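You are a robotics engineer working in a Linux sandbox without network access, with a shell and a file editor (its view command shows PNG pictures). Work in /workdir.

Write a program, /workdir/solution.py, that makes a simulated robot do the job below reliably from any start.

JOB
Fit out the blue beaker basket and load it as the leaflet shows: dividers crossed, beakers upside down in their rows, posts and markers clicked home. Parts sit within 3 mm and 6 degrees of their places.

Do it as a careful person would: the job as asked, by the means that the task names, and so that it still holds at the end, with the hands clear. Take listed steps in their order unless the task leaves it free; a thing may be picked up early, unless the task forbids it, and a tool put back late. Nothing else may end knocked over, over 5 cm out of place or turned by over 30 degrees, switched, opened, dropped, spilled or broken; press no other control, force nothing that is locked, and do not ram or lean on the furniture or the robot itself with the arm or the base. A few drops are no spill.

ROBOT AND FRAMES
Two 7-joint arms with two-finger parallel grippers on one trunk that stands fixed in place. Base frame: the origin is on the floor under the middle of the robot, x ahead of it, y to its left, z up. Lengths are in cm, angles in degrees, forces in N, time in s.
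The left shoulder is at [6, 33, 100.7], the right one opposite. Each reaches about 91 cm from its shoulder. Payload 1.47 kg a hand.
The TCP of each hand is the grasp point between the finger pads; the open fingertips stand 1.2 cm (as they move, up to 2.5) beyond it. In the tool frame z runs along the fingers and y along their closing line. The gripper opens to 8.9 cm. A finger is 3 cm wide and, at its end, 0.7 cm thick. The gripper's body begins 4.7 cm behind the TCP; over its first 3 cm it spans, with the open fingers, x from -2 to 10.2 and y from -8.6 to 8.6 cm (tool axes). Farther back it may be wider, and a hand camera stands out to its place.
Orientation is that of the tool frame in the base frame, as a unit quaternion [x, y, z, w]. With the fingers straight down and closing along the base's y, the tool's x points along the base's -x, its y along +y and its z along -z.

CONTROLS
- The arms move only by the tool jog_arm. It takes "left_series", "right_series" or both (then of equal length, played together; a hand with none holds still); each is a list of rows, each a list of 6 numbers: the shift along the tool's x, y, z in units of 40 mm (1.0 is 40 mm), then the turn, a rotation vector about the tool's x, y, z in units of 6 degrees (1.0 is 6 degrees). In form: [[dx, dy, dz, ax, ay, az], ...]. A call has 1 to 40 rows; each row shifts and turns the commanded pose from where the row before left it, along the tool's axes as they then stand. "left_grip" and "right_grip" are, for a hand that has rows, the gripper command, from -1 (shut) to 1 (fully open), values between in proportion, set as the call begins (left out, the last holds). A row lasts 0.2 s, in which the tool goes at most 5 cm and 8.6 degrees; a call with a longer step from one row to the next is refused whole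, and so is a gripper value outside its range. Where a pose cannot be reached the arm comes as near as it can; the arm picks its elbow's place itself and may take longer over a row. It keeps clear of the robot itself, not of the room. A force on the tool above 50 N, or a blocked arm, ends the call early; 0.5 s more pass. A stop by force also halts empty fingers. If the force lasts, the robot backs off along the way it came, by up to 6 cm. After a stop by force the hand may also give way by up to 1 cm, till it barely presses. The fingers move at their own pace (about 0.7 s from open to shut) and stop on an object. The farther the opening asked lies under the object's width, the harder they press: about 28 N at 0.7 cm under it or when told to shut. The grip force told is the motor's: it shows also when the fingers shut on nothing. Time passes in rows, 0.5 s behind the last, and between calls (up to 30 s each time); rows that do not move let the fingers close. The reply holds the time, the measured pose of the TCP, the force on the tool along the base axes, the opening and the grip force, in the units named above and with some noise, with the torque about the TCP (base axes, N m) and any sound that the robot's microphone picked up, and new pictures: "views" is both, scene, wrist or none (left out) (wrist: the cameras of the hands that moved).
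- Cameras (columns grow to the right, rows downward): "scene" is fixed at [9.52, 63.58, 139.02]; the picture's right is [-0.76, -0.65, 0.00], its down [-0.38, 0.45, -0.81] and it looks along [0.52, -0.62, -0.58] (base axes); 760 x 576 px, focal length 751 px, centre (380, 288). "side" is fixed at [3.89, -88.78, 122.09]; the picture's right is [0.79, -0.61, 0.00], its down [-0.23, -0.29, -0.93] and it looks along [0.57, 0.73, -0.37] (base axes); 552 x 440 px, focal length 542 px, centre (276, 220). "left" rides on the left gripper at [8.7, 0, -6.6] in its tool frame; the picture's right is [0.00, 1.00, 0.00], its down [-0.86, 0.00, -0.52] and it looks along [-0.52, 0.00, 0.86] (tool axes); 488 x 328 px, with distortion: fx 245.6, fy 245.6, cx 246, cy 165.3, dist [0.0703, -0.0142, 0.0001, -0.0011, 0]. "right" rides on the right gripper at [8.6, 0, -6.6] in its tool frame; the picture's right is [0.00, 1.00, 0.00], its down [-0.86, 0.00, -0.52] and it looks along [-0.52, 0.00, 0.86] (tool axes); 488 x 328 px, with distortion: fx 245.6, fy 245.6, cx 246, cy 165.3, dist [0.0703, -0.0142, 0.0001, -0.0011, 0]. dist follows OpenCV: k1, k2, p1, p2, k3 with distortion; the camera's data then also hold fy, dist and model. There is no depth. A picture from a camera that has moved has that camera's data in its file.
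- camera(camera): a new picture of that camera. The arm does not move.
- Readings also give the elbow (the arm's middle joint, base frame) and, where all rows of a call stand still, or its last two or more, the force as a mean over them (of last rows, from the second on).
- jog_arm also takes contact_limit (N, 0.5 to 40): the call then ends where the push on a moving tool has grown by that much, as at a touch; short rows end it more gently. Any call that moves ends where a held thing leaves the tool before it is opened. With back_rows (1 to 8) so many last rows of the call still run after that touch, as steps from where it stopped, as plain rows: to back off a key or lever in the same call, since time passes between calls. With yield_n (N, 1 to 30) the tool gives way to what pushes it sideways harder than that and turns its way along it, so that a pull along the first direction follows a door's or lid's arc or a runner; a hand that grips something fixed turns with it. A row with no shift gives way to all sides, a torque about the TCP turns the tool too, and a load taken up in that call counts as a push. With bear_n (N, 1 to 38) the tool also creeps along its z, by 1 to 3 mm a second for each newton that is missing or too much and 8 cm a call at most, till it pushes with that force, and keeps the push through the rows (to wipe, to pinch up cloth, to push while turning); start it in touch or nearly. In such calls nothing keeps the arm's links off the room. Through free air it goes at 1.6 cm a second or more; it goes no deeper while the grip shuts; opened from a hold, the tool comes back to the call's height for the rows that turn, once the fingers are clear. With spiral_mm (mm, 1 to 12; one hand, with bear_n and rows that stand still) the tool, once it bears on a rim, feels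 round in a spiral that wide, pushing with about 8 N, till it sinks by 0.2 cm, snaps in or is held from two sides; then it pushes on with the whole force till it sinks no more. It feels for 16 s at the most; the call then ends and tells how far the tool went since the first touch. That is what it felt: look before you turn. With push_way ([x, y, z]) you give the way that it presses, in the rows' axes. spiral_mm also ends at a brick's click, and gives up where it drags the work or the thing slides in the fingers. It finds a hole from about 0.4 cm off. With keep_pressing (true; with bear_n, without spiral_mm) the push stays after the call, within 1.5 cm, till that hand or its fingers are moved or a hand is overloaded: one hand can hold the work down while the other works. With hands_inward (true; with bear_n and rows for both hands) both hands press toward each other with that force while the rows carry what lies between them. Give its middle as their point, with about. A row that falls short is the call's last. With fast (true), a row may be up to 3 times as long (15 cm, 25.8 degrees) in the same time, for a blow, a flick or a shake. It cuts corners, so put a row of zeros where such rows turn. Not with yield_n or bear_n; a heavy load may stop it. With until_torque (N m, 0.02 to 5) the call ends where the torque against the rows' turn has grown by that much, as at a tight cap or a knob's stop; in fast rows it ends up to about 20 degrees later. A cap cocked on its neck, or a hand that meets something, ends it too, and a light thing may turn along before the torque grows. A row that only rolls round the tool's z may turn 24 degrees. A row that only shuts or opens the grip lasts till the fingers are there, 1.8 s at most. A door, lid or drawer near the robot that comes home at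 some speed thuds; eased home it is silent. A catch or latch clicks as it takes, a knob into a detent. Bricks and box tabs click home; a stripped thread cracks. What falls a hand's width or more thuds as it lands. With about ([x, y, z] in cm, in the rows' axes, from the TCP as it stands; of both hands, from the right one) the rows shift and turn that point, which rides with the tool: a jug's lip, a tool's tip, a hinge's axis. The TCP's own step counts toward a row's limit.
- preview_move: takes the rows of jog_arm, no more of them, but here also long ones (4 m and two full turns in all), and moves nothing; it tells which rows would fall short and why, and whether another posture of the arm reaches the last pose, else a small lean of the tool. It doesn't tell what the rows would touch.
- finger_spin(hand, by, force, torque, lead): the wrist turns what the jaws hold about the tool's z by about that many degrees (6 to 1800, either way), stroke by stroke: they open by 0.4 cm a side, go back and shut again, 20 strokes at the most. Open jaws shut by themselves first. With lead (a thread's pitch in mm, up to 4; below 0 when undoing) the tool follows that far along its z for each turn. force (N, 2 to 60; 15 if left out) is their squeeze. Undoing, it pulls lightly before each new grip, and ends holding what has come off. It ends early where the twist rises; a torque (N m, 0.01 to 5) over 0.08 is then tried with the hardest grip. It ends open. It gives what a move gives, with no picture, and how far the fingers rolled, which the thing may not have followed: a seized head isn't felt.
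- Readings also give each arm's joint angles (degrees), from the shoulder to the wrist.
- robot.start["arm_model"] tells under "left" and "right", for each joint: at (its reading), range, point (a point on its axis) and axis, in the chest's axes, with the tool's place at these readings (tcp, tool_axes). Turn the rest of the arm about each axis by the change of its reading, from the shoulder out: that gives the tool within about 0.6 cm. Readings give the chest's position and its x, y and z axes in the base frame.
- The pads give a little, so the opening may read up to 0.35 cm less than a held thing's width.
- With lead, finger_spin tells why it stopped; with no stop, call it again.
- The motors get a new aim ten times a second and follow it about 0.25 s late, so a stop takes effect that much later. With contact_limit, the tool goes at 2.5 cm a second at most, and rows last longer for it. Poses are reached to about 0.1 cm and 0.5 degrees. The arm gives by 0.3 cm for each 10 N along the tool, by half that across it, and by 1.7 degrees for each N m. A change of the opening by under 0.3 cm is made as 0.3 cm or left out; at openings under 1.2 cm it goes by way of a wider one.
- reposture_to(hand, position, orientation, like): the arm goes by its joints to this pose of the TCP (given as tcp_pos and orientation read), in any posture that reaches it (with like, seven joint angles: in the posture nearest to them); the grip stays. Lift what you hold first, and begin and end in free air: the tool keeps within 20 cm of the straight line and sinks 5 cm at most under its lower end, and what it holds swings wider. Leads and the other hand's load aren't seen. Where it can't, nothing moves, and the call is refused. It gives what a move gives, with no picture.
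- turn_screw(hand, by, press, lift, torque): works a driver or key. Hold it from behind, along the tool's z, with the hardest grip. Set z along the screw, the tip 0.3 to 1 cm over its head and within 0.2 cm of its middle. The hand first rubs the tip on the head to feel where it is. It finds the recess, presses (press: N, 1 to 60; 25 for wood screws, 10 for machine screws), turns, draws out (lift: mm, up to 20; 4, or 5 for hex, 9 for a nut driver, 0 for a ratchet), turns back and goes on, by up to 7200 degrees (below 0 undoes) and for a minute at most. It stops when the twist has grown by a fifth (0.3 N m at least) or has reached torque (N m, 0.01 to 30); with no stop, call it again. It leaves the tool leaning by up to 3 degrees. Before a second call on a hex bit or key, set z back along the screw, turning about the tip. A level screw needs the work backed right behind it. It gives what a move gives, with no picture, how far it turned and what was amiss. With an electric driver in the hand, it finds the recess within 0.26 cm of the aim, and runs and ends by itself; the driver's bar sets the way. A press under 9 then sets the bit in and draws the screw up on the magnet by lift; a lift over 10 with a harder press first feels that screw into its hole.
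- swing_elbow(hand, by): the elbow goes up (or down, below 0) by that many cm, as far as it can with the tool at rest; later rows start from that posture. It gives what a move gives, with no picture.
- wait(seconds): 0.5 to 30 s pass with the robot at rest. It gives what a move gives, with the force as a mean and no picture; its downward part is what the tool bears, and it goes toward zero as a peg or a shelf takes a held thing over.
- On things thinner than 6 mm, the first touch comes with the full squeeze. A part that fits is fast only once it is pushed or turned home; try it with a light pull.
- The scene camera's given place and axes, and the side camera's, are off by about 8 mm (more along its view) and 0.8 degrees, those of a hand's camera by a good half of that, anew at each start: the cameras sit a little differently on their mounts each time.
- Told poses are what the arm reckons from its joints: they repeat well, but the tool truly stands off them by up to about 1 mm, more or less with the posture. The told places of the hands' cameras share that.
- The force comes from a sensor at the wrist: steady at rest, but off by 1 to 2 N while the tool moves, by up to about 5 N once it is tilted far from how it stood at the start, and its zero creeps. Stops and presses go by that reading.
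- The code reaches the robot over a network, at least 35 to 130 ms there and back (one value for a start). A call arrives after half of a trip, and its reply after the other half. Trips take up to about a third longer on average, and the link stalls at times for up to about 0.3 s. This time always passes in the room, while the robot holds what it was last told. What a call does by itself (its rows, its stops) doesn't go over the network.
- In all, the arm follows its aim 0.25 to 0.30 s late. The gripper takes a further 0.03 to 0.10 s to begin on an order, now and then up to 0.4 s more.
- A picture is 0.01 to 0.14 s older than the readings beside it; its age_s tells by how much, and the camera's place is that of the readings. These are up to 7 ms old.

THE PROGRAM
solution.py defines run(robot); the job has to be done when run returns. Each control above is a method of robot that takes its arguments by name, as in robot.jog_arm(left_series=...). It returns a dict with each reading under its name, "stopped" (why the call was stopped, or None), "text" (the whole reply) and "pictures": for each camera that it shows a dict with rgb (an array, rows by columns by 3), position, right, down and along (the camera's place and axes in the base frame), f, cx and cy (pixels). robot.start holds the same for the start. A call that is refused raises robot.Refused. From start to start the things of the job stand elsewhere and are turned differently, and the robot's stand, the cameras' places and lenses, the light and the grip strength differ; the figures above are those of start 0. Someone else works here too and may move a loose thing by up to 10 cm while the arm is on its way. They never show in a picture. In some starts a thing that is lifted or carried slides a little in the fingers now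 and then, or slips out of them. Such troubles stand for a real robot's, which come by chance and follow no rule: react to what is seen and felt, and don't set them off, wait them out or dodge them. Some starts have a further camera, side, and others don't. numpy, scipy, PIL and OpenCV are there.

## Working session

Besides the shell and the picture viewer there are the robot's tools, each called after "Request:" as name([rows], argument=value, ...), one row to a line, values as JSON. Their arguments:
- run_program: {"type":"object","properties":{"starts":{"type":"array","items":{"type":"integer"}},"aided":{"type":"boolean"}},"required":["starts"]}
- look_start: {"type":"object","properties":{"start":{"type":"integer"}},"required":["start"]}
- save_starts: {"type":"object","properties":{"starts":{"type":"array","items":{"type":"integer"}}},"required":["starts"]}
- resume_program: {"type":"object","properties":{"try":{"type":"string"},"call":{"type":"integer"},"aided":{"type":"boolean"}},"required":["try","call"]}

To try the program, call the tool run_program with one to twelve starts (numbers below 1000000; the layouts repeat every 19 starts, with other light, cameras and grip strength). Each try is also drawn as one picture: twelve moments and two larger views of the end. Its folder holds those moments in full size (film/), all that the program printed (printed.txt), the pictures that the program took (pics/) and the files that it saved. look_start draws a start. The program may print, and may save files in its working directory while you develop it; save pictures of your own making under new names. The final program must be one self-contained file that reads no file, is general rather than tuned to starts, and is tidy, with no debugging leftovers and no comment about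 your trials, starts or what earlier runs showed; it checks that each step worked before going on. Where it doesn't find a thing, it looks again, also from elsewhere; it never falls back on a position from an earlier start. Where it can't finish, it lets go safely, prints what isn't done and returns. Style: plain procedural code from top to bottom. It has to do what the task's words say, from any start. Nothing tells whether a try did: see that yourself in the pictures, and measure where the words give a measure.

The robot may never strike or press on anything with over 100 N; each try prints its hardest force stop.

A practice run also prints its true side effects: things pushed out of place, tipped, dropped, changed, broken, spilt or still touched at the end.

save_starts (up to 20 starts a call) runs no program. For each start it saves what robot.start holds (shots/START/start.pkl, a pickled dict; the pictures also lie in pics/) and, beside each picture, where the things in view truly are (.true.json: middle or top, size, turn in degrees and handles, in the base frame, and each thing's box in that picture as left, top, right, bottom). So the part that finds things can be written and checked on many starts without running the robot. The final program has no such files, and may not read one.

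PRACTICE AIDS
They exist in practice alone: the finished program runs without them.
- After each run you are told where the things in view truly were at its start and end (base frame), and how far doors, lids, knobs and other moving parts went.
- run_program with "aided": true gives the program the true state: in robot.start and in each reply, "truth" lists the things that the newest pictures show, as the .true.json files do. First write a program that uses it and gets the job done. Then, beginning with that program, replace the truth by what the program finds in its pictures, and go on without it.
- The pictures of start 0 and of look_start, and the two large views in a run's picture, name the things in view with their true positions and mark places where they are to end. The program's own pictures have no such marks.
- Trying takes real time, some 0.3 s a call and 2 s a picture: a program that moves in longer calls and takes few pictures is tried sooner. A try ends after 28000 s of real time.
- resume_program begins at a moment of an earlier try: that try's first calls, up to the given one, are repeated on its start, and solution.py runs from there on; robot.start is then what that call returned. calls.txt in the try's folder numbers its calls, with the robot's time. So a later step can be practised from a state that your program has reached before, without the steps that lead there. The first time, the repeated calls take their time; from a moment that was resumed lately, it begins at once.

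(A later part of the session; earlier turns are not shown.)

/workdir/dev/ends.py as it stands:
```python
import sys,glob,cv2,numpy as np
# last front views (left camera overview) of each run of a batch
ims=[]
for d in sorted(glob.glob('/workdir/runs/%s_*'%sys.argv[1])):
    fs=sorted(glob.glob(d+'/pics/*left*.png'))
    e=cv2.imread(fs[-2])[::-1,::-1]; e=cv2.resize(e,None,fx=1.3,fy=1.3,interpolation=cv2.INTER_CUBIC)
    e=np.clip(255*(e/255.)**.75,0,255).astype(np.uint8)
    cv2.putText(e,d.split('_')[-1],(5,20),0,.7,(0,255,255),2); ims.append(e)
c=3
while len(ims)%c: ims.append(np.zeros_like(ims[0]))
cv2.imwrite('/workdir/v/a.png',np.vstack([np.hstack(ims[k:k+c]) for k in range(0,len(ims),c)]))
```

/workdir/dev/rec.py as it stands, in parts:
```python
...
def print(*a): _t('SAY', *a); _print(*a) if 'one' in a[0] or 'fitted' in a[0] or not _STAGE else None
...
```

View /workdir/v/b.png

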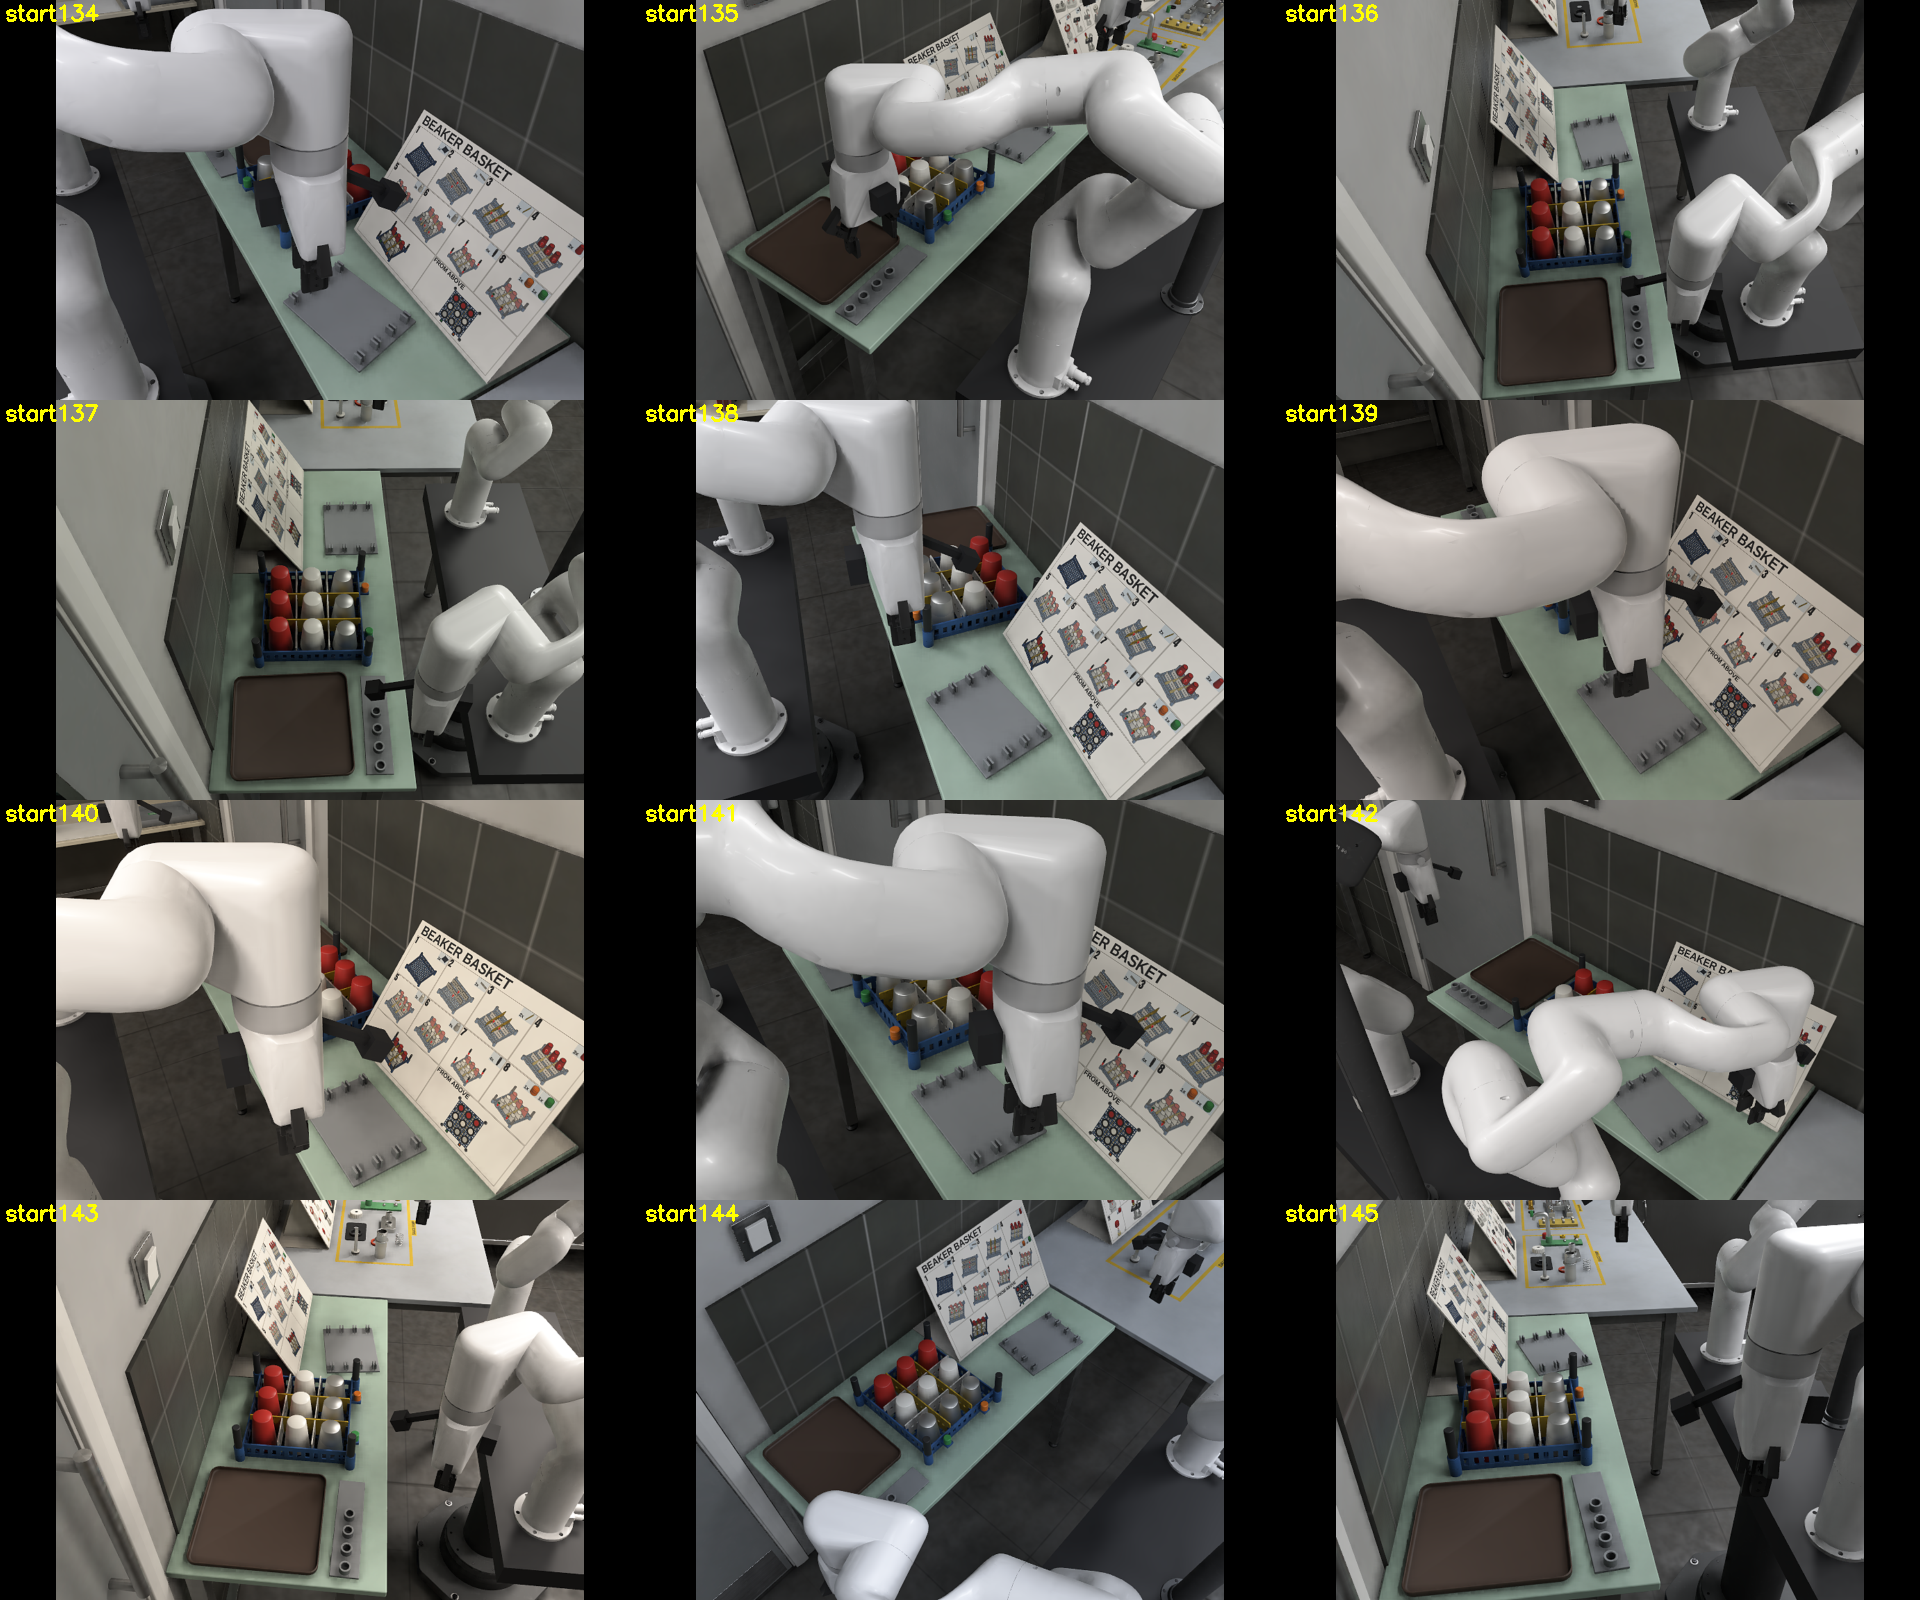

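Request:
run_program(starts=[146,147,148,149,150,151,152], aided=false)

```text
start 146: the program ran to its end; ended at 779 s after 502 calls; force stops 0; side effects: none; picture: runs/031_start146/film.png
truly, at the start (base frame, cm): beaker basket middle [51.8, 10.0, 76.2], turned -90.0 degrees; yellow divider middle [50.1, -24.7, 77.3], turned -96.0 degrees; white divider middle [46.1, -24.3, 77.3], turned -96.0 degrees; yellow divider middle [42.1, -24.0, 77.3], turned -96.0 degrees; white divider middle [38.2, -23.6, 77.3], turned -96.0 degrees; red beaker middle [57.6, 39.5, 79.2], turned 90.0 degrees; red beaker middle [48.4, 48.0, 79.2], turned 90.0 degrees; red beaker middle [66.8, 31.0, 79.2], turned 90.0 degrees; white beaker middle [48.4, 31.0, 78.7], turned 90.0 degrees; white beaker middle [66.8, 48.0, 78.7], turned 90.0 degrees; white beaker middle [57.6, 48.0, 78.7], turned 90.0 degrees; steel beaker middle [66.8, 39.5, 78.2], turned 90.0 degrees; steel beaker middle [57.6, 31.0, 78.2], turned 90.0 degrees; steel beaker middle [48.4, 39.5, 78.2], turned 90.0 degrees; stacking post middle [35.4, 50.3, 79.1], turned 99.0 degrees; stacking post middle [36.0, 46.1, 79.1], turned 99.0 degrees
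truly, at the end (base frame, cm): beaker basket middle [51.6, 10.1, 76.2], turned -90.0 degrees; yellow divider middle [52.0, 6.1, 77.2], turned 1.0 degrees; white divider middle [56.0, 10.1, 77.2], turned -90.0 degrees; yellow divider middle [52.0, 14.1, 77.2], turned 0.0 degrees; white divider middle [48.0, 10.1, 77.2], turned -90.0 degrees; red beaker middle [60.2, 2.2, 79.3], turned 51.0 degrees; red beaker middle [60.1, 10.2, 79.3], turned 51.0 degrees; red beaker middle [59.9, 18.2, 79.3], turned 82.0 degrees; white beaker middle [52.1, 2.1, 78.8], turned 61.0 degrees; white beaker middle [51.8, 18.3, 78.8], turned 61.0 degrees; white beaker middle [52.1, 10.1, 78.8], turned 50.0 degrees; steel beaker middle [43.8, 18.2, 78.3], turned 60.0 degrees; steel beaker middle [44.0, 2.1, 78.3], turned 51.0 degrees; steel beaker middle [43.9, 10.1, 78.3], turned 51.0 degrees; stacking post middle [38.7, 23.1, 80.5], turned 49.0 degrees; stacking post middle [38.9, -3.2, 80.5], turned 30.0 degrees
The basket is fitted out and loaded.

start 147: the program ran to its end; ended at 866 s after 560 calls; force stops 0; side effects: none; picture: runs/031_start147/film.png
truly, at the start (base frame, cm): beaker basket middle [56.8, 0.0, 76.2], turned -90.0 degrees; yellow divider middle [52.0, -35.1, 77.3], turned -79.0 degrees; white divider middle [48.1, -35.8, 77.3], turned -79.0 degrees; yellow divider middle [44.2, -36.6, 77.3], turned -79.0 degrees; white divider middle [40.2, -37.3, 77.3], turned -79.0 degrees; red beaker middle [61.8, 29.2, 79.2], turned 89.0 degrees; red beaker middle [52.7, 37.9, 79.2], turned 89.0 degrees; red beaker middle [70.8, 20.5, 79.2], turned 89.0 degrees; white beaker middle [52.4, 20.9, 78.7], turned 89.0 degrees; white beaker middle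 [71.1, 37.5, 78.7], turned 89.0 degrees; white beaker middle [61.9, 37.7, 78.7], turned 89.0 degrees; steel beaker middle [71.0, 29.0, 78.2], turned 89.0 degrees; steel beaker middle [61.6, 20.7, 78.2], turned 89.0 degrees; steel beaker middle [52.6, 29.4, 78.2], turned 89.0 degrees; stacking post middle [42.7, 39.5, 79.1], turned 90.0 degrees; stacking post middle [42.7, 35.3, 79.1], turned 90.0 degrees
truly, at the end (base frame, cm): beaker basket middle [56.4, 0.0, 76.2], turned -90.0 degrees; yellow divider middle [56.8, -3.9, 77.2], turned 0.0 degrees; white divider middle [52.7, 0.0, 77.2], turned -90.0 degrees; yellow divider middle [56.7, 4.1, 77.2], turned 0.0 degrees; white divider middle [60.7, 0.0, 77.2], turned -90.0 degrees; red beaker middle [64.8, 0.1, 79.3], turned 59.0 degrees; red beaker middle [64.8, 8.0, 79.3], turned 59.0 degrees; red beaker middle [64.8, -7.8, 79.3], turned 69.0 degrees; white beaker middle [56.7, -8.0, 78.8], turned 70.0 degrees; white beaker middle [56.7, 8.0, 78.8], turned 59.0 degrees; white beaker middle [56.6, 0.1, 78.8], turned 49.0 degrees; steel beaker middle [48.6, 8.2, 78.3], turned 60.0 degrees; steel beaker middle [48.8, -8.0, 78.3], turned 59.0 degrees; steel beaker middle [48.7, 0.1, 78.3], turned 60.0 degrees; stacking post middle [43.6, 13.2, 80.5], turned 50.0 degrees; stacking post middle [43.6, -13.1, 80.5], turned 40.0 degrees
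The basket is fitted out and loaded.

start 148: the program ran to its end; ended at 916 s after 578 calls; force stops 0; side effects: none; picture: runs/031_start148/film.png
truly, at the start (base frame, cm): beaker basket middle [51.8, 5.0, 76.2], turned -90.0 degrees; yellow divider middle [48.5, -30.5, 77.3], turned -105.0 degrees; white divider middle [44.7, -29.5, 77.3], turned -105.0 degrees; yellow divider middle [40.8, -28.5, 77.3], turned -105.0 degrees; white divider middle [36.9, -27.5, 77.3], turned -105.0 degrees; red beaker middle [57.9, 34.2, 79.2], turned 88.0 degrees; red beaker middle [49.0, 43.0, 79.2], turned 88.0 degrees; red beaker middle [66.9, 25.5, 79.2], turned 88.0 degrees; white beaker middle [48.5, 26.0, 78.7], turned 88.0 degrees; white beaker middle [67.3, 42.5, 78.7], turned 88.0 degrees; white beaker middle [58.2, 42.7, 78.7], turned 88.0 degrees; steel beaker middle [67.1, 34.0, 78.2], turned 88.0 degrees; steel beaker middle [57.7, 25.7, 78.2], turned 88.0 degrees; steel beaker middle [48.7, 34.5, 78.2], turned 88.0 degrees; stacking post middle [37.5, 44.7, 79.1], turned 89.0 degrees; stacking post middle [37.4, 40.5, 79.1], turned 89.0 degrees
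truly, at the end (base frame, cm): beaker basket middle [51.8, 4.9, 76.2], turned -89.0 degrees; yellow divider middle [52.2, 0.9, 77.2], turned 1.0 degrees; white divider middle [48.2, 4.8, 77.2], turned -89.0 degrees; yellow divider middle [52.1, 8.9, 77.2], turned 1.0 degrees; white divider middle [56.2, 4.9, 77.2], turned -89.0 degrees; red beaker middle [60.2, -3.0, 79.3], turned 48.0 degrees; red beaker middle [60.3, 5.0, 79.3], turned 49.0 degrees; red beaker middle [60.1, 13.2, 79.3], turned 80.0 degrees; white beaker middle [52.1, -3.2, 78.8], turned 59.0 degrees; white beaker middle [52.0, 13.0, 78.8], turned 60.0 degrees; white beaker middle [52.1, 4.8, 78.8], turned 49.0 degrees; steel beaker middle [43.8, 12.9, 78.3], turned 60.0 degrees; steel beaker middle [44.1, -3.2, 78.3], turned 44.0 degrees; steel beaker middle [44.0, 4.9, 78.3], turned 49.0 degrees; stacking post middle [65.4, -8.1, 80.5], turned 71.0 degrees; stacking post middle [38.8, 17.9, 80.5], turned 50.0 degrees
The basket is fitted out and loaded.

start 149: the program ran to its end; ended at 888 s after 550 calls; force stops 0; side effects: none; picture: runs/031_start149/film.png
truly, at the start (base frame, cm): beaker basket middle [51.8, -10.0, 76.2], turned -90.0 degrees; yellow divider middle [48.6, -47.1, 77.3], turned -107.0 degrees; white divider middle [44.8, -46.0, 77.3], turned -107.0 degrees; yellow divider middle [41.0, -44.8, 77.3], turned -107.0 degrees; white divider middle [37.2, -43.6, 77.3], turned -107.0 degrees; red beaker middle [57.6, 19.5, 79.2], turned 90.0 degrees; red beaker middle [48.4, 28.0, 79.2], turned 90.0 degrees; red beaker middle [66.8, 11.0, 79.2], turned 90.0 degrees; white beaker middle [48.4, 11.0, 78.7], turned 90.0 degrees; white beaker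 middle [66.8, 28.0, 78.7], turned 90.0 degrees; white beaker middle [57.6, 28.0, 78.7], turned 90.0 degrees; steel beaker middle [66.8, 19.5, 78.2], turned 90.0 degrees; steel beaker middle [57.6, 11.0, 78.2], turned 90.0 degrees; steel beaker middle [48.4, 19.5, 78.2], turned 90.0 degrees; stacking post middle [37.7, 29.5, 79.1], turned 90.0 degrees; stacking post middle [37.7, 25.3, 79.1], turned 90.0 degrees
truly, at the end (base frame, cm): beaker basket middle [51.6, -9.9, 76.2], turned -89.0 degrees; yellow divider middle [51.9, -5.9, 77.2], turned 1.0 degrees; white divider middle [55.9, -9.9, 77.2], turned -89.0 degrees; yellow divider middle [51.9, -13.9, 77.2], turned 1.0 degrees; white divider middle [47.9, -10.0, 77.2], turned -89.0 degrees; red beaker middle [60.0, -10.0, 79.3], turned 72.0 degrees; red beaker middle [59.8, -1.8, 79.3], turned 61.0 degrees; red beaker middle [59.9, -17.9, 79.3], turned 72.0 degrees; white beaker middle [51.9, -17.9, 78.8], turned 61.0 degrees; white beaker middle [51.8, -1.9, 78.8], turned 61.0 degrees; white beaker middle [51.8, -9.9, 78.8], turned 51.0 degrees; steel beaker middle [43.8, -2.0, 78.3], turned 61.0 degrees; steel beaker middle [44.0, -18.1, 78.3], turned 60.0 degrees; steel beaker middle [44.0, -10.0, 78.3], turned 58.0 degrees; stacking post middle [38.7, 3.1, 80.5], turned 51.0 degrees; stacking post middle [38.9, -23.2, 80.5], turned 41.0 degrees
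steel beaker: not where it was seen
The basket is fitted out and loaded.

start 150: the program ran to its end; ended at 996 s after 588 calls; force stops 0; side effects: none; picture: runs/031_start150/film.png
truly, at the start (base frame, cm): beaker basket middle [61.8, -5.0, 76.2], turned -90.0 degrees; yellow divider middle [59.2, -40.9, 77.3], turned -90.0 degrees; white divider middle [55.2, -40.9, 77.3], turned -90.0 degrees; yellow divider middle [51.2, -40.9, 77.3], turned -90.0 degrees; white divider middle [47.2, -40.9, 77.3], turned -90.0 degrees; red beaker middle [66.6, 23.8, 79.2], turned 92.0 degrees; red beaker middle [57.1, 32.0, 79.2], turned 92.0 degrees; red beaker middle [76.0, 15.7, 79.2], turned 92.0 degrees; white beaker middle [57.7, 15.0, 78.7], turned 92.0 degrees; white beaker middle [75.5, 32.7, 78.7], turned 92.0 degrees; white beaker middle [66.3, 32.3, 78.7], turned 92.0 degrees; steel beaker middle [75.8, 24.2, 78.2], turned 92.0 degrees; steel beaker middle [66.9, 15.4, 78.2], turned 92.0 degrees; steel beaker middle [57.4, 23.5, 78.2], turned 92.0 degrees; stacking post middle [47.7, 34.5, 79.1], turned 90.0 degrees; stacking post middle [47.7, 30.3, 79.1], turned 90.0 degrees
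truly, at the end (base frame, cm): beaker basket middle [61.8, -5.0, 76.2], turned -90.0 degrees; yellow divider middle [62.2, -9.0, 77.2], turned 0.0 degrees; white divider middle [66.2, -5.0, 77.2], turned -90.0 degrees; yellow divider middle [62.2, -1.0, 77.2], turned 0.0 degrees; white divider middle [58.2, -5.0, 77.2], turned -90.0 degrees; red beaker middle [70.3, -5.0, 79.3], turned 72.0 degrees; red beaker middle [70.3, 3.2, 79.3], turned 63.0 degrees; red beaker middle [70.3, -13.1, 79.3], turned 73.0 degrees; white beaker middle [62.1, -13.1, 78.8], turned 73.0 degrees; white beaker middle [62.3, 3.0, 78.8], turned 63.0 degrees; white beaker middle [62.3, -5.1, 78.8], turned 62.0 degrees; steel beaker middle [54.0, 3.2, 78.3], turned 72.0 degrees; steel beaker middle [54.0, -13.1, 78.3], turned 61.0 degrees; steel beaker middle [54.2, -5.0, 78.3], turned 61.0 degrees; stacking post middle [49.0, 8.1, 80.5], turned 59.0 degrees; stacking post middle [49.0, -18.2, 80.5], turned 40.0 degrees
The basket is fitted out and loaded.

start 151: the program ran to its end; ended at 916 s after 582 calls; force stops 0; side effects: none; picture: runs/031_start151/film.png
truly, at the start (base frame, cm): beaker basket middle [40.8, -4.2, 76.2], turned -90.0 degrees; yellow divider middle [40.8, -39.5, 77.3], turned -84.0 degrees; white divider middle [36.8, -39.9, 77.3], turned -84.0 degrees; yellow divider middle [32.8, -40.3, 77.3], turned -84.0 degrees; white divider middle [28.8, -40.7, 77.3], turned -84.0 degrees; red beaker middle [49.5, 24.4, 79.2], turned 90.0 degrees; red beaker middle [40.3, 32.9, 79.2], turned 90.0 degrees; red beaker middle [58.7, 15.9, 79.2], turned 90.0 degrees; white beaker middle [40.3, 15.9, 78.7], turned 90.0 degrees; white beaker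 middle [58.7, 32.9, 78.7], turned 90.0 degrees; white beaker middle [49.5, 32.9, 78.7], turned 90.0 degrees; steel beaker middle [58.7, 24.4, 78.2], turned 90.0 degrees; steel beaker middle [49.5, 15.9, 78.2], turned 90.0 degrees; steel beaker middle [40.3, 24.4, 78.2], turned 90.0 degrees; stacking post middle [27.7, 34.5, 79.1], turned 90.0 degrees; stacking post middle [27.7, 30.3, 79.1], turned 90.0 degrees
truly, at the end (base frame, cm): beaker basket middle [41.1, -4.1, 76.2], turned -90.0 degrees; yellow divider middle [41.4, -8.2, 77.2], turned 0.0 degrees; white divider middle [45.4, -4.2, 77.2], turned -90.0 degrees; yellow divider middle [41.4, -0.2, 77.2], turned 0.0 degrees; white divider middle [37.4, -4.2, 77.2], turned -90.0 degrees; red beaker middle [49.5, -12.3, 79.3], turned 50.0 degrees; red beaker middle [49.6, -4.2, 79.3], turned 50.0 degrees; red beaker middle [49.5, 3.9, 79.3], turned 91.0 degrees; white beaker middle [41.5, -12.2, 78.8], turned 70.0 degrees; white beaker middle [41.4, 4.0, 78.8], turned -19.0 degrees; white beaker middle [41.4, -4.2, 78.8], turned 40.0 degrees; steel beaker middle [33.3, 4.0, 78.3], turned 50.0 degrees; steel beaker middle [33.1, -12.2, 78.3], turned 79.0 degrees; steel beaker middle [33.5, -4.0, 78.3], turned 46.0 degrees; stacking post middle [54.5, -17.3, 80.5], turned 111.0 degrees; stacking post middle [28.2, 9.0, 80.5], turned 51.0 degrees
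The basket is fitted out and loaded.

start 152: the program ran to its end; ended at 861 s after 536 calls; force stops 0; side effects: none; picture: runs/031_start152/film.png
truly, at the start (base frame, cm): beaker basket middle [61.8, -5.0, 76.2], turned -90.0 degrees; yellow divider middle [57.8, -38.6, 77.3], turned -85.0 degrees; white divider middle [53.8, -38.9, 77.3], turned -85.0 degrees; yellow divider middle [49.9, -39.2, 77.3], turned -85.0 degrees; white divider middle [45.9, -39.6, 77.3], turned -85.0 degrees; red beaker middle [66.9, 23.9, 79.2], turned 90.0 degrees; red beaker middle [57.8, 32.5, 79.2], turned 90.0 degrees; red beaker middle [76.0, 15.4, 79.2], turned 90.0 degrees; white beaker middle [57.6, 15.5, 78.7], turned 90.0 degrees; white beaker middle [76.2, 32.4, 78.7], turned 90.0 degrees; white beaker middle [67.0, 32.4, 78.7], turned 90.0 degrees; steel beaker middle [76.1, 23.9, 78.2], turned 90.0 degrees; steel beaker middle [66.8, 15.4, 78.2], turned 90.0 degrees; steel beaker middle [57.7, 24.0, 78.2], turned 90.0 degrees; stacking post middle [47.5, 35.2, 79.1], turned 85.0 degrees; stacking post middle [47.2, 31.0, 79.1], turned 85.0 degrees
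truly, at the end (base frame, cm): beaker basket middle [61.6, -5.5, 76.2], turned -89.0 degrees; yellow divider middle [62.1, -9.5, 77.2], turned 1.0 degrees; white divider middle [66.0, -5.5, 77.2], turned -89.0 degrees; yellow divider middle [61.9, -1.5, 77.2], turned 1.0 degrees; white divider middle [58.0, -5.6, 77.2], turned -89.0 degrees; red beaker middle [70.1, -5.4, 79.3], turned 70.0 degrees; red beaker middle [70.0, 2.7, 79.3], turned 58.0 degrees; red beaker middle [70.0, -13.4, 79.3], turned 71.0 degrees; white beaker middle [62.1, -13.6, 78.8], turned 76.0 degrees; white beaker middle [61.9, 2.6, 78.8], turned 60.0 degrees; white beaker middle [62.0, -5.6, 78.8], turned 60.0 degrees; steel beaker middle [53.8, 2.4, 78.3], turned 60.0 degrees; steel beaker middle [54.1, -13.8, 78.3], turned 65.0 degrees; steel beaker middle [53.8, -5.6, 78.3], turned 61.0 degrees; stacking post middle [74.9, 7.8, 80.5], turned 96.0 degrees; stacking post middle [48.6, 7.5, 80.5], turned 57.0 degrees
The basket is fitted out and loaded.
```

```bash
cd /workdir && cat > /tmp/e031.txt <<'E'
146|51.6 10.1 -90|Y 52.0 6.1 1 W 56.0 10.1 -90 Y 52.0 14.1 0 W 48.0 10.1 -90|60.2 2.2 60.1 10.2 59.9 18.2 52.1 2.1 51.8 18.3 52.1 10.1 43.8 18.2 44.0 2.1 43.9 10.1|38.7 23.1 38.9 -3.2
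147|56.4 0.0 -90|Y 56.8 -3.9 0 W 52.7 0.0 -90 Y 56.7 4.1 0 W 60.7 0.0 -90|64.8 0.1 64.8 8.0 64.8 -7.8 56.7 -8.0 56.7 8.0 56.6 0.1 48.6 8.2 48.8 -8.0 48.7 0.1|43.6 13.2 43.6 -13.1
148|51.8 4.9 -89|Y 52.2 0.9 1 W 48.2 4.8 -89 Y 52.1 8.9 1 W 56.2 4.9 -89|60.2 -3.0 60.3 5.0 60.1 13.2 52.1 -3.2 52.0 13.0 52.1 4.8 43.8 12.9 44.1 -3.2 44.0 4.9|65.4 -8.1 38.8 17.9
149|51.6 -9.9 -89|Y 51.9 -5.9 1 W 55.9 -9.9 -89 Y 51.9 -13.9 1 W 47.9 -10.0 -89|60.0 -10.0 59.8 -1.8 59.9 -17.9 51.9 -17.9 51.8 -1.9 51.8 -9.9 43.8 -2.0 44.0 -18.1 44.0 -10.0|38.7 3.1 38.9 -23.2
150|61.8 -5.0 -90|Y 62.2 -9.0 0 W 66.2 -5.0 -90 Y 62.2 -1.0 0 W 58.2 -5.0 -90|70.3 -5.0 70.3 3.2 70.3 -13.1 62.1 -13.1 62.3 3.0 62.3 -5.1 54.0 3.2 54.0 -13.1 54.2 -5.0|49.0 8.1 49.0 -18.2
151|41.1 -4.1 -90|Y 41.4 -8.2 0 W 45.4 -4.2 -90 Y 41.4 -0.2 0 W 37.4 -4.2 -90|49.5 -12.3 49.6 -4.2 49.5 3.9 41.5 -12.2 41.4 4.0 41.4 -4.2 33.3 4.0 33.1 -12.2 33.5 -4.0|54.5 -17.3 28.2 9.0
152|61.6 -5.5 -89|Y 62.1 -9.5 1 W 66.0 -5.5 -89 Y 61.9 -1.5 1 W 58.0 -5.6 -89|70.1 -5.4 70.0 2.7 70.0 -13.4 62.1 -13.6 61.9 2.6 62.0 -5.6 53.8 2.4 54.1 -13.8 53.8 -5.6|74.9 7.8 48.6 7.5
E
python dev/chk.py /tmp/e031.txt; python dev/ends.py 031
grep -n -A6 "^OVERVIEWS" solution.py; for d in runs/030_start134 runs/031_start146; do ls $d/pics/*.png | tail -6; done
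cat > dev/ends3.py <<'E'
import sys,glob,cv2,numpy as np
ims=[]
for d in sorted(sum([glob.glob('/workdir/runs/%s_*'%b) for b in sys.argv[2:]],[])):
    fs=sorted(glob.glob(d+'/pics/*.png'))
    e=cv2.imread(fs[int(sys.argv[1])])[::-1,::-1]
    e=np.clip(255*(e/255.)**.7,0,255).astype(np.uint8)
    cv2.putText(e,d.split('_')[-1],(5,20),0,.6,(0,255,255),2); ims.append(e)
c=4
while len(ims)%c: ims.append(np.zeros_like(ims[0]))
cv2.imwrite('/workdir/v/c.png',np.vstack([np.hstack(ims[k:k+c]) for k in range(0,len(ims),c)]))
E
python dev/ends3.py -1 030 031
```

```text
146 beakers max 2.0 mm, dividers 0.7 mm 0.5 deg, posts 0.3 mm
147 beakers max 2.2 mm, dividers 0.9 mm 0.0 deg, posts 0.2 mm
148 beakers max 1.9 mm, dividers 0.8 mm 0.3 deg, posts 0.3 mm
149 beakers max 1.6 mm, dividers 0.8 mm 0.5 deg, posts 0.3 mm
150 beakers max 2.0 mm, dividers 0.5 mm 0.1 deg, posts 0.3 mm
151 beakers max 2.4 mm, dividers 0.5 mm 0.0 deg, posts 0.4 mm
152 beakers max 1.6 mm, dividers 0.9 mm 0.2 deg, posts 0.4 mm
1423:OVERVIEWS = {"right": ((0, 0, 38, -25, -10), (0, 0, 36, -130, -5)), "left": ((0, 0, 38, 10, -10), (0, 0, 36, 110, -5))}
1424-
1425-
1426-def look_about(job, views, swing=0, above=TALLEST):
1427-    """Take pictures from some views, keeping above anything unknown that may stand on the table."""
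1428-    pictures = []
1429-    blanket = new_thing("blanket", shift(z=job["level"]), [box((0, 150), (-150, 150), (-9, above))])
runs/030_start134/pics/543_right.png
runs/030_start134/pics/549_right.png
runs/030_start134/pics/561_right.png
runs/030_start134/pics/564_right.png
runs/030_start134/pics/571_left.png
runs/030_start134/pics/574_left.png
runs/031_start146/pics/516_left.png
runs/031_start146/pics/522_left.png
runs/031_start146/pics/535_right.png
runs/031_start146/pics/538_right.png
runs/031_start146/pics/544_left.png
runs/031_start146/pics/547_left.png
```

View /workdir/v/a.png

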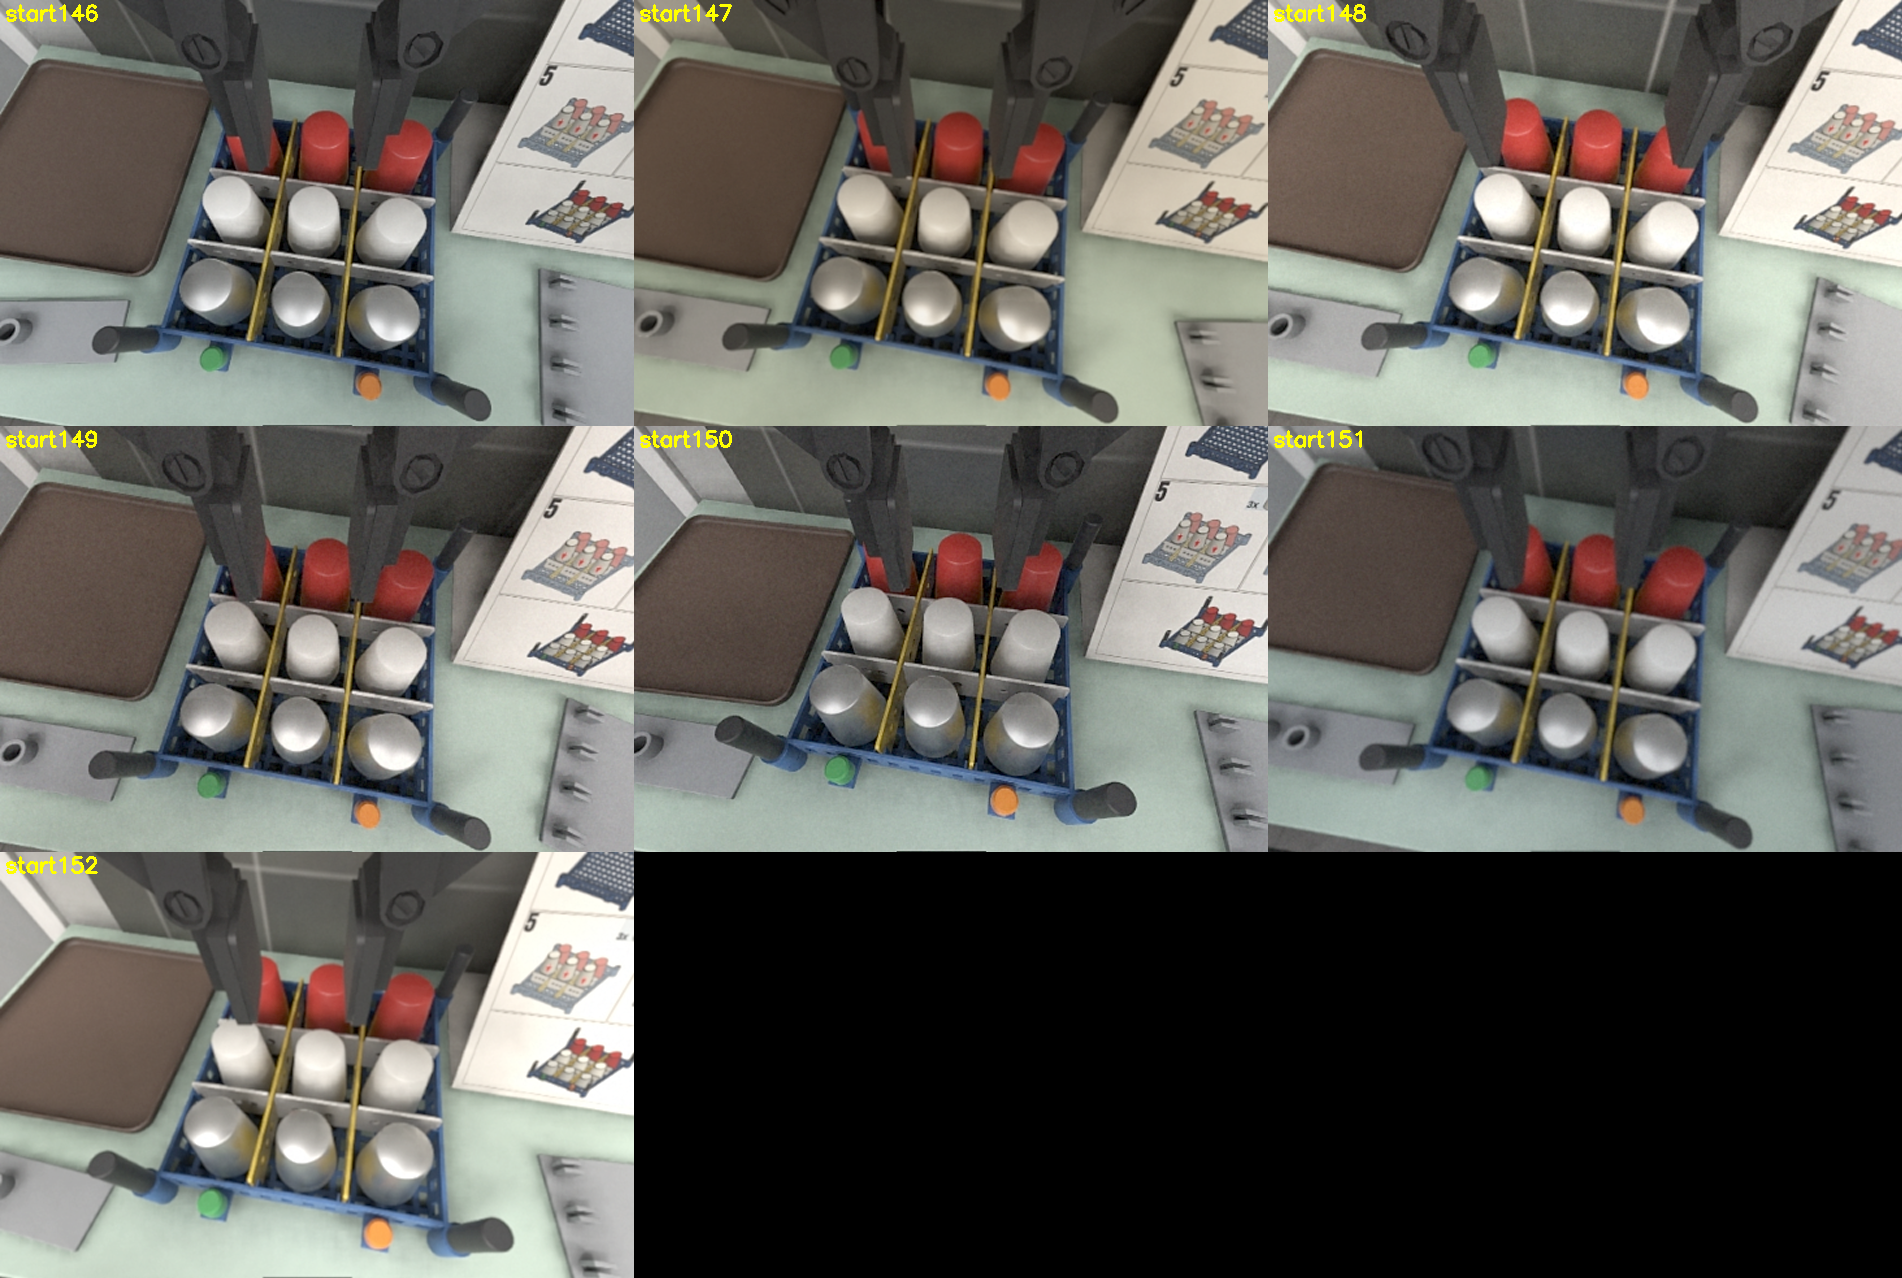

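View /workdir/v/c.png

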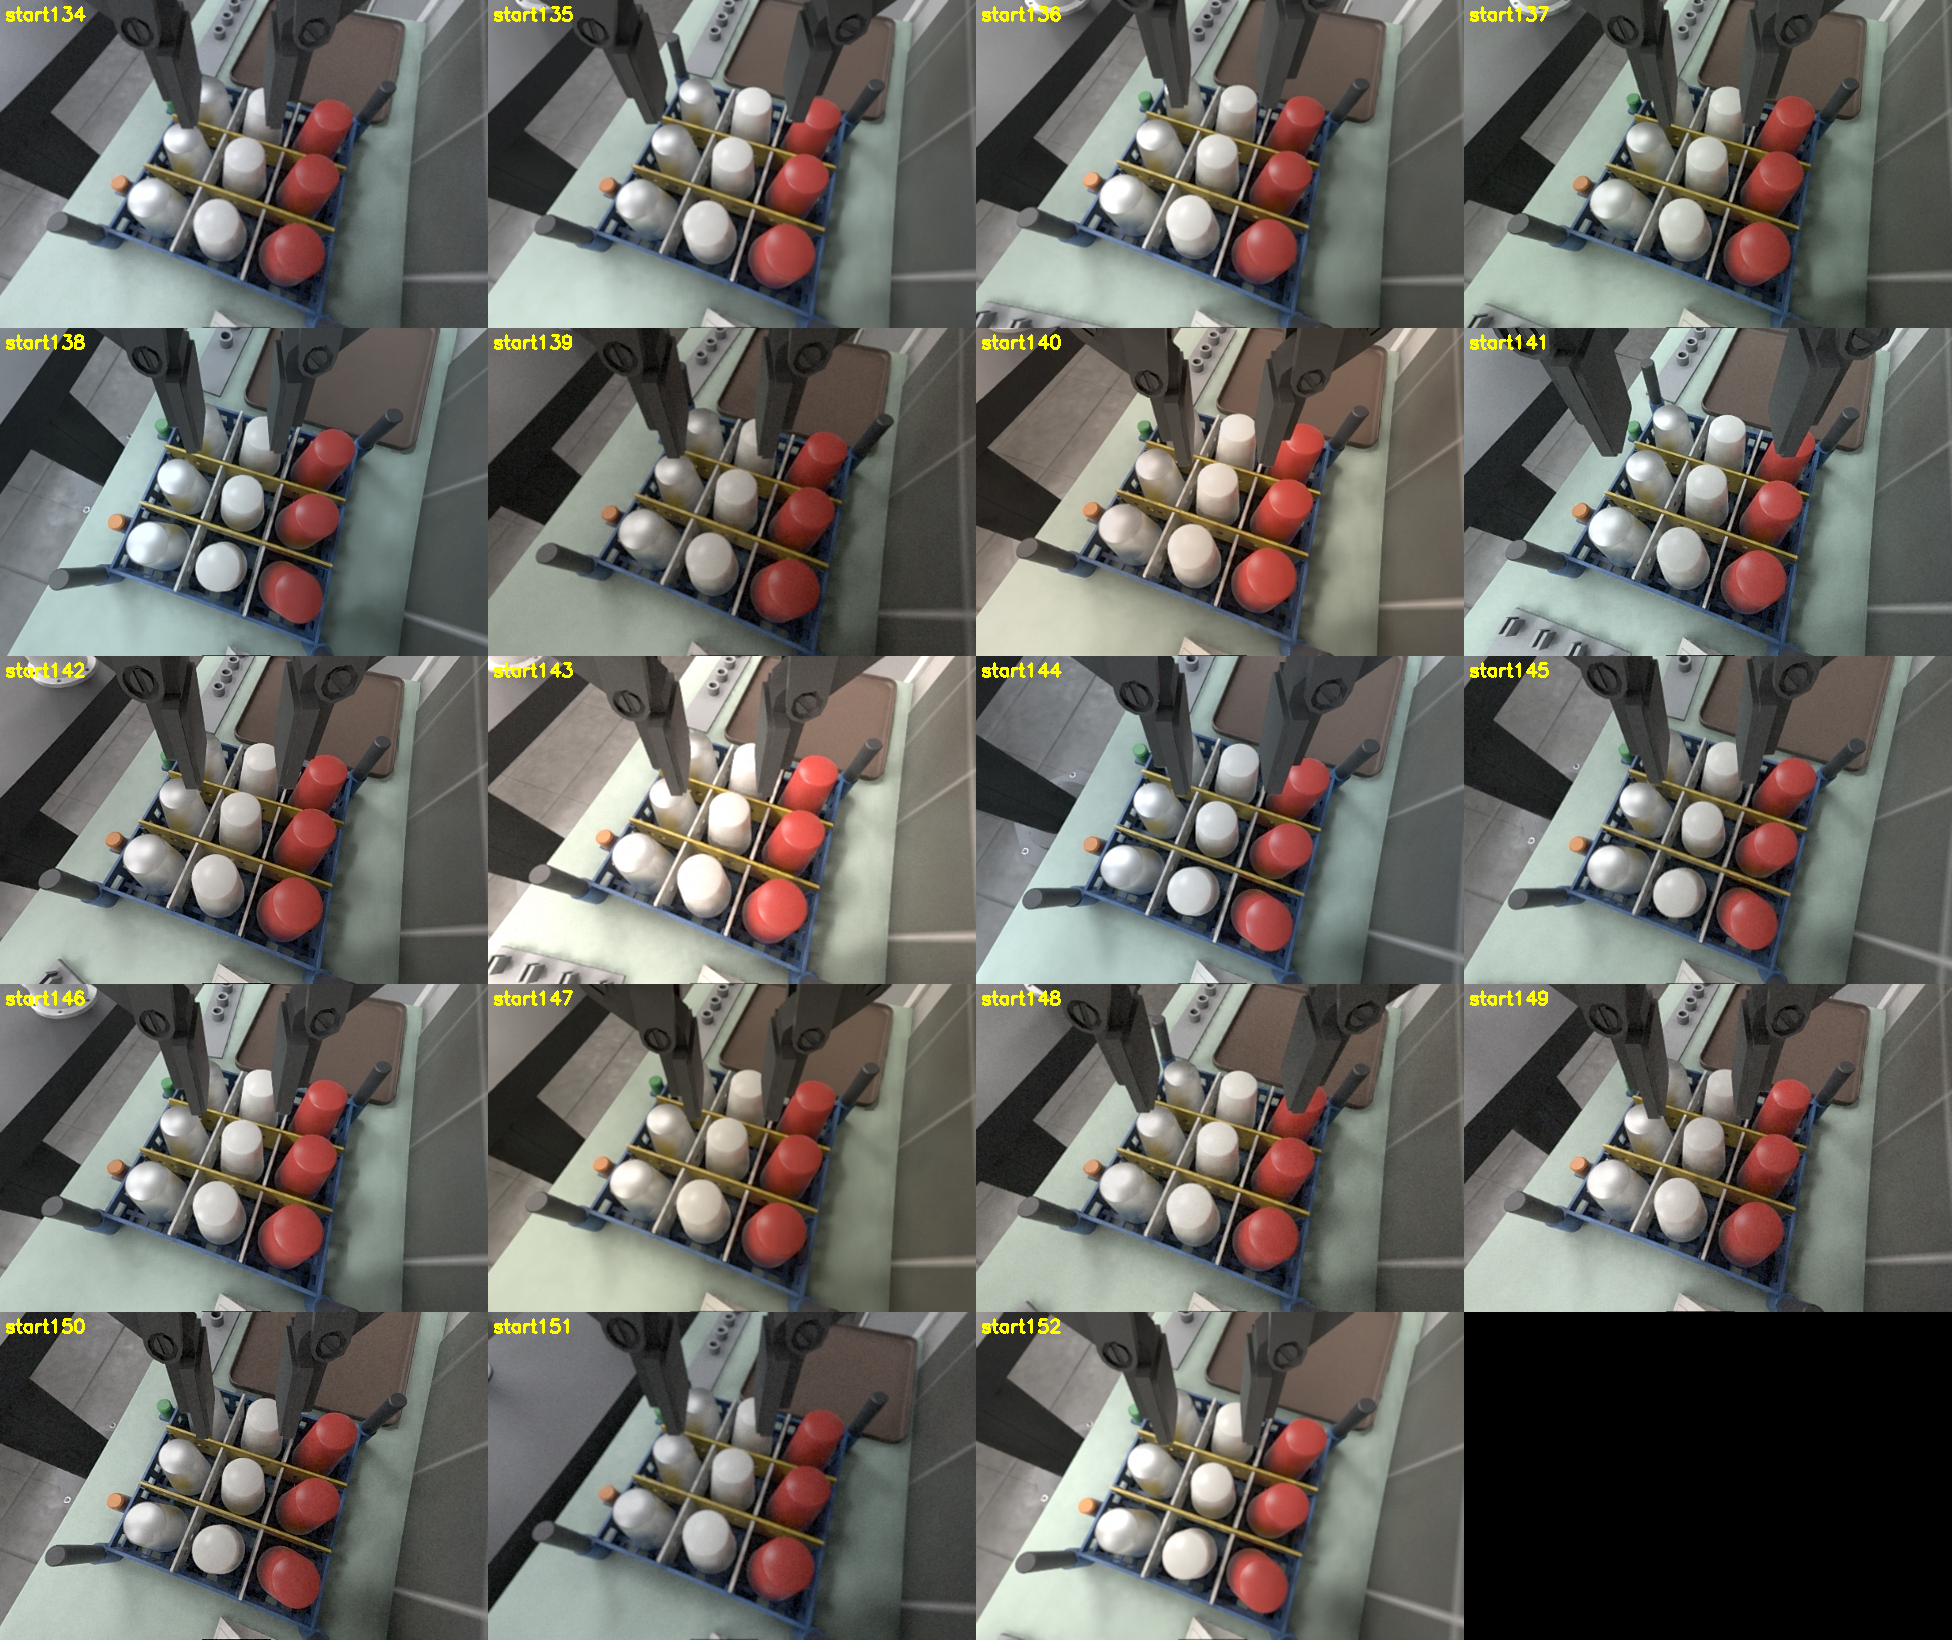

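```bash
cd /workdir && cat > dev/strip.py <<'E'
import sys,glob,cv2,numpy as np,os
d=glob.glob('/workdir/runs/%s'%sys.argv[1])[0]; a,b=int(sys.argv[2]),int(sys.argv[3]); out=sys.argv[4]
fs=sorted(glob.glob(d+'/pics/*.png')); print(len(fs))
ims=[]
for f in fs[a:(b or None)]:
    e=cv2.imread(f)
    if e.shape[:2]!=(328,488): continue
    e=np.clip(255*(e[::-1,::-1]/255.)**.7,0,255).astype(np.uint8)
    e=cv2.resize(e,(390,262),interpolation=cv2.INTER_AREA)
    cv2.putText(e,os.path.basename(f)[:-4],(5,20),0,.6,(0,255,255),2); ims.append(e)
c=5
while len(ims)%c: ims.append(np.zeros_like(ims[0]))
cv2.imwrite('/workdir/v/'+out,np.vstack([np.hstack(ims[k:k+c]) for k in range(0,len(ims),c)]))
E
python dev/strip.py 030_start142 -24 -4 a.png; python dev/strip.py 030_start143 -24 -4 b.png; python dev/strip.py 030_start139 -24 -4 c.png
```

```text
88
94
109
```

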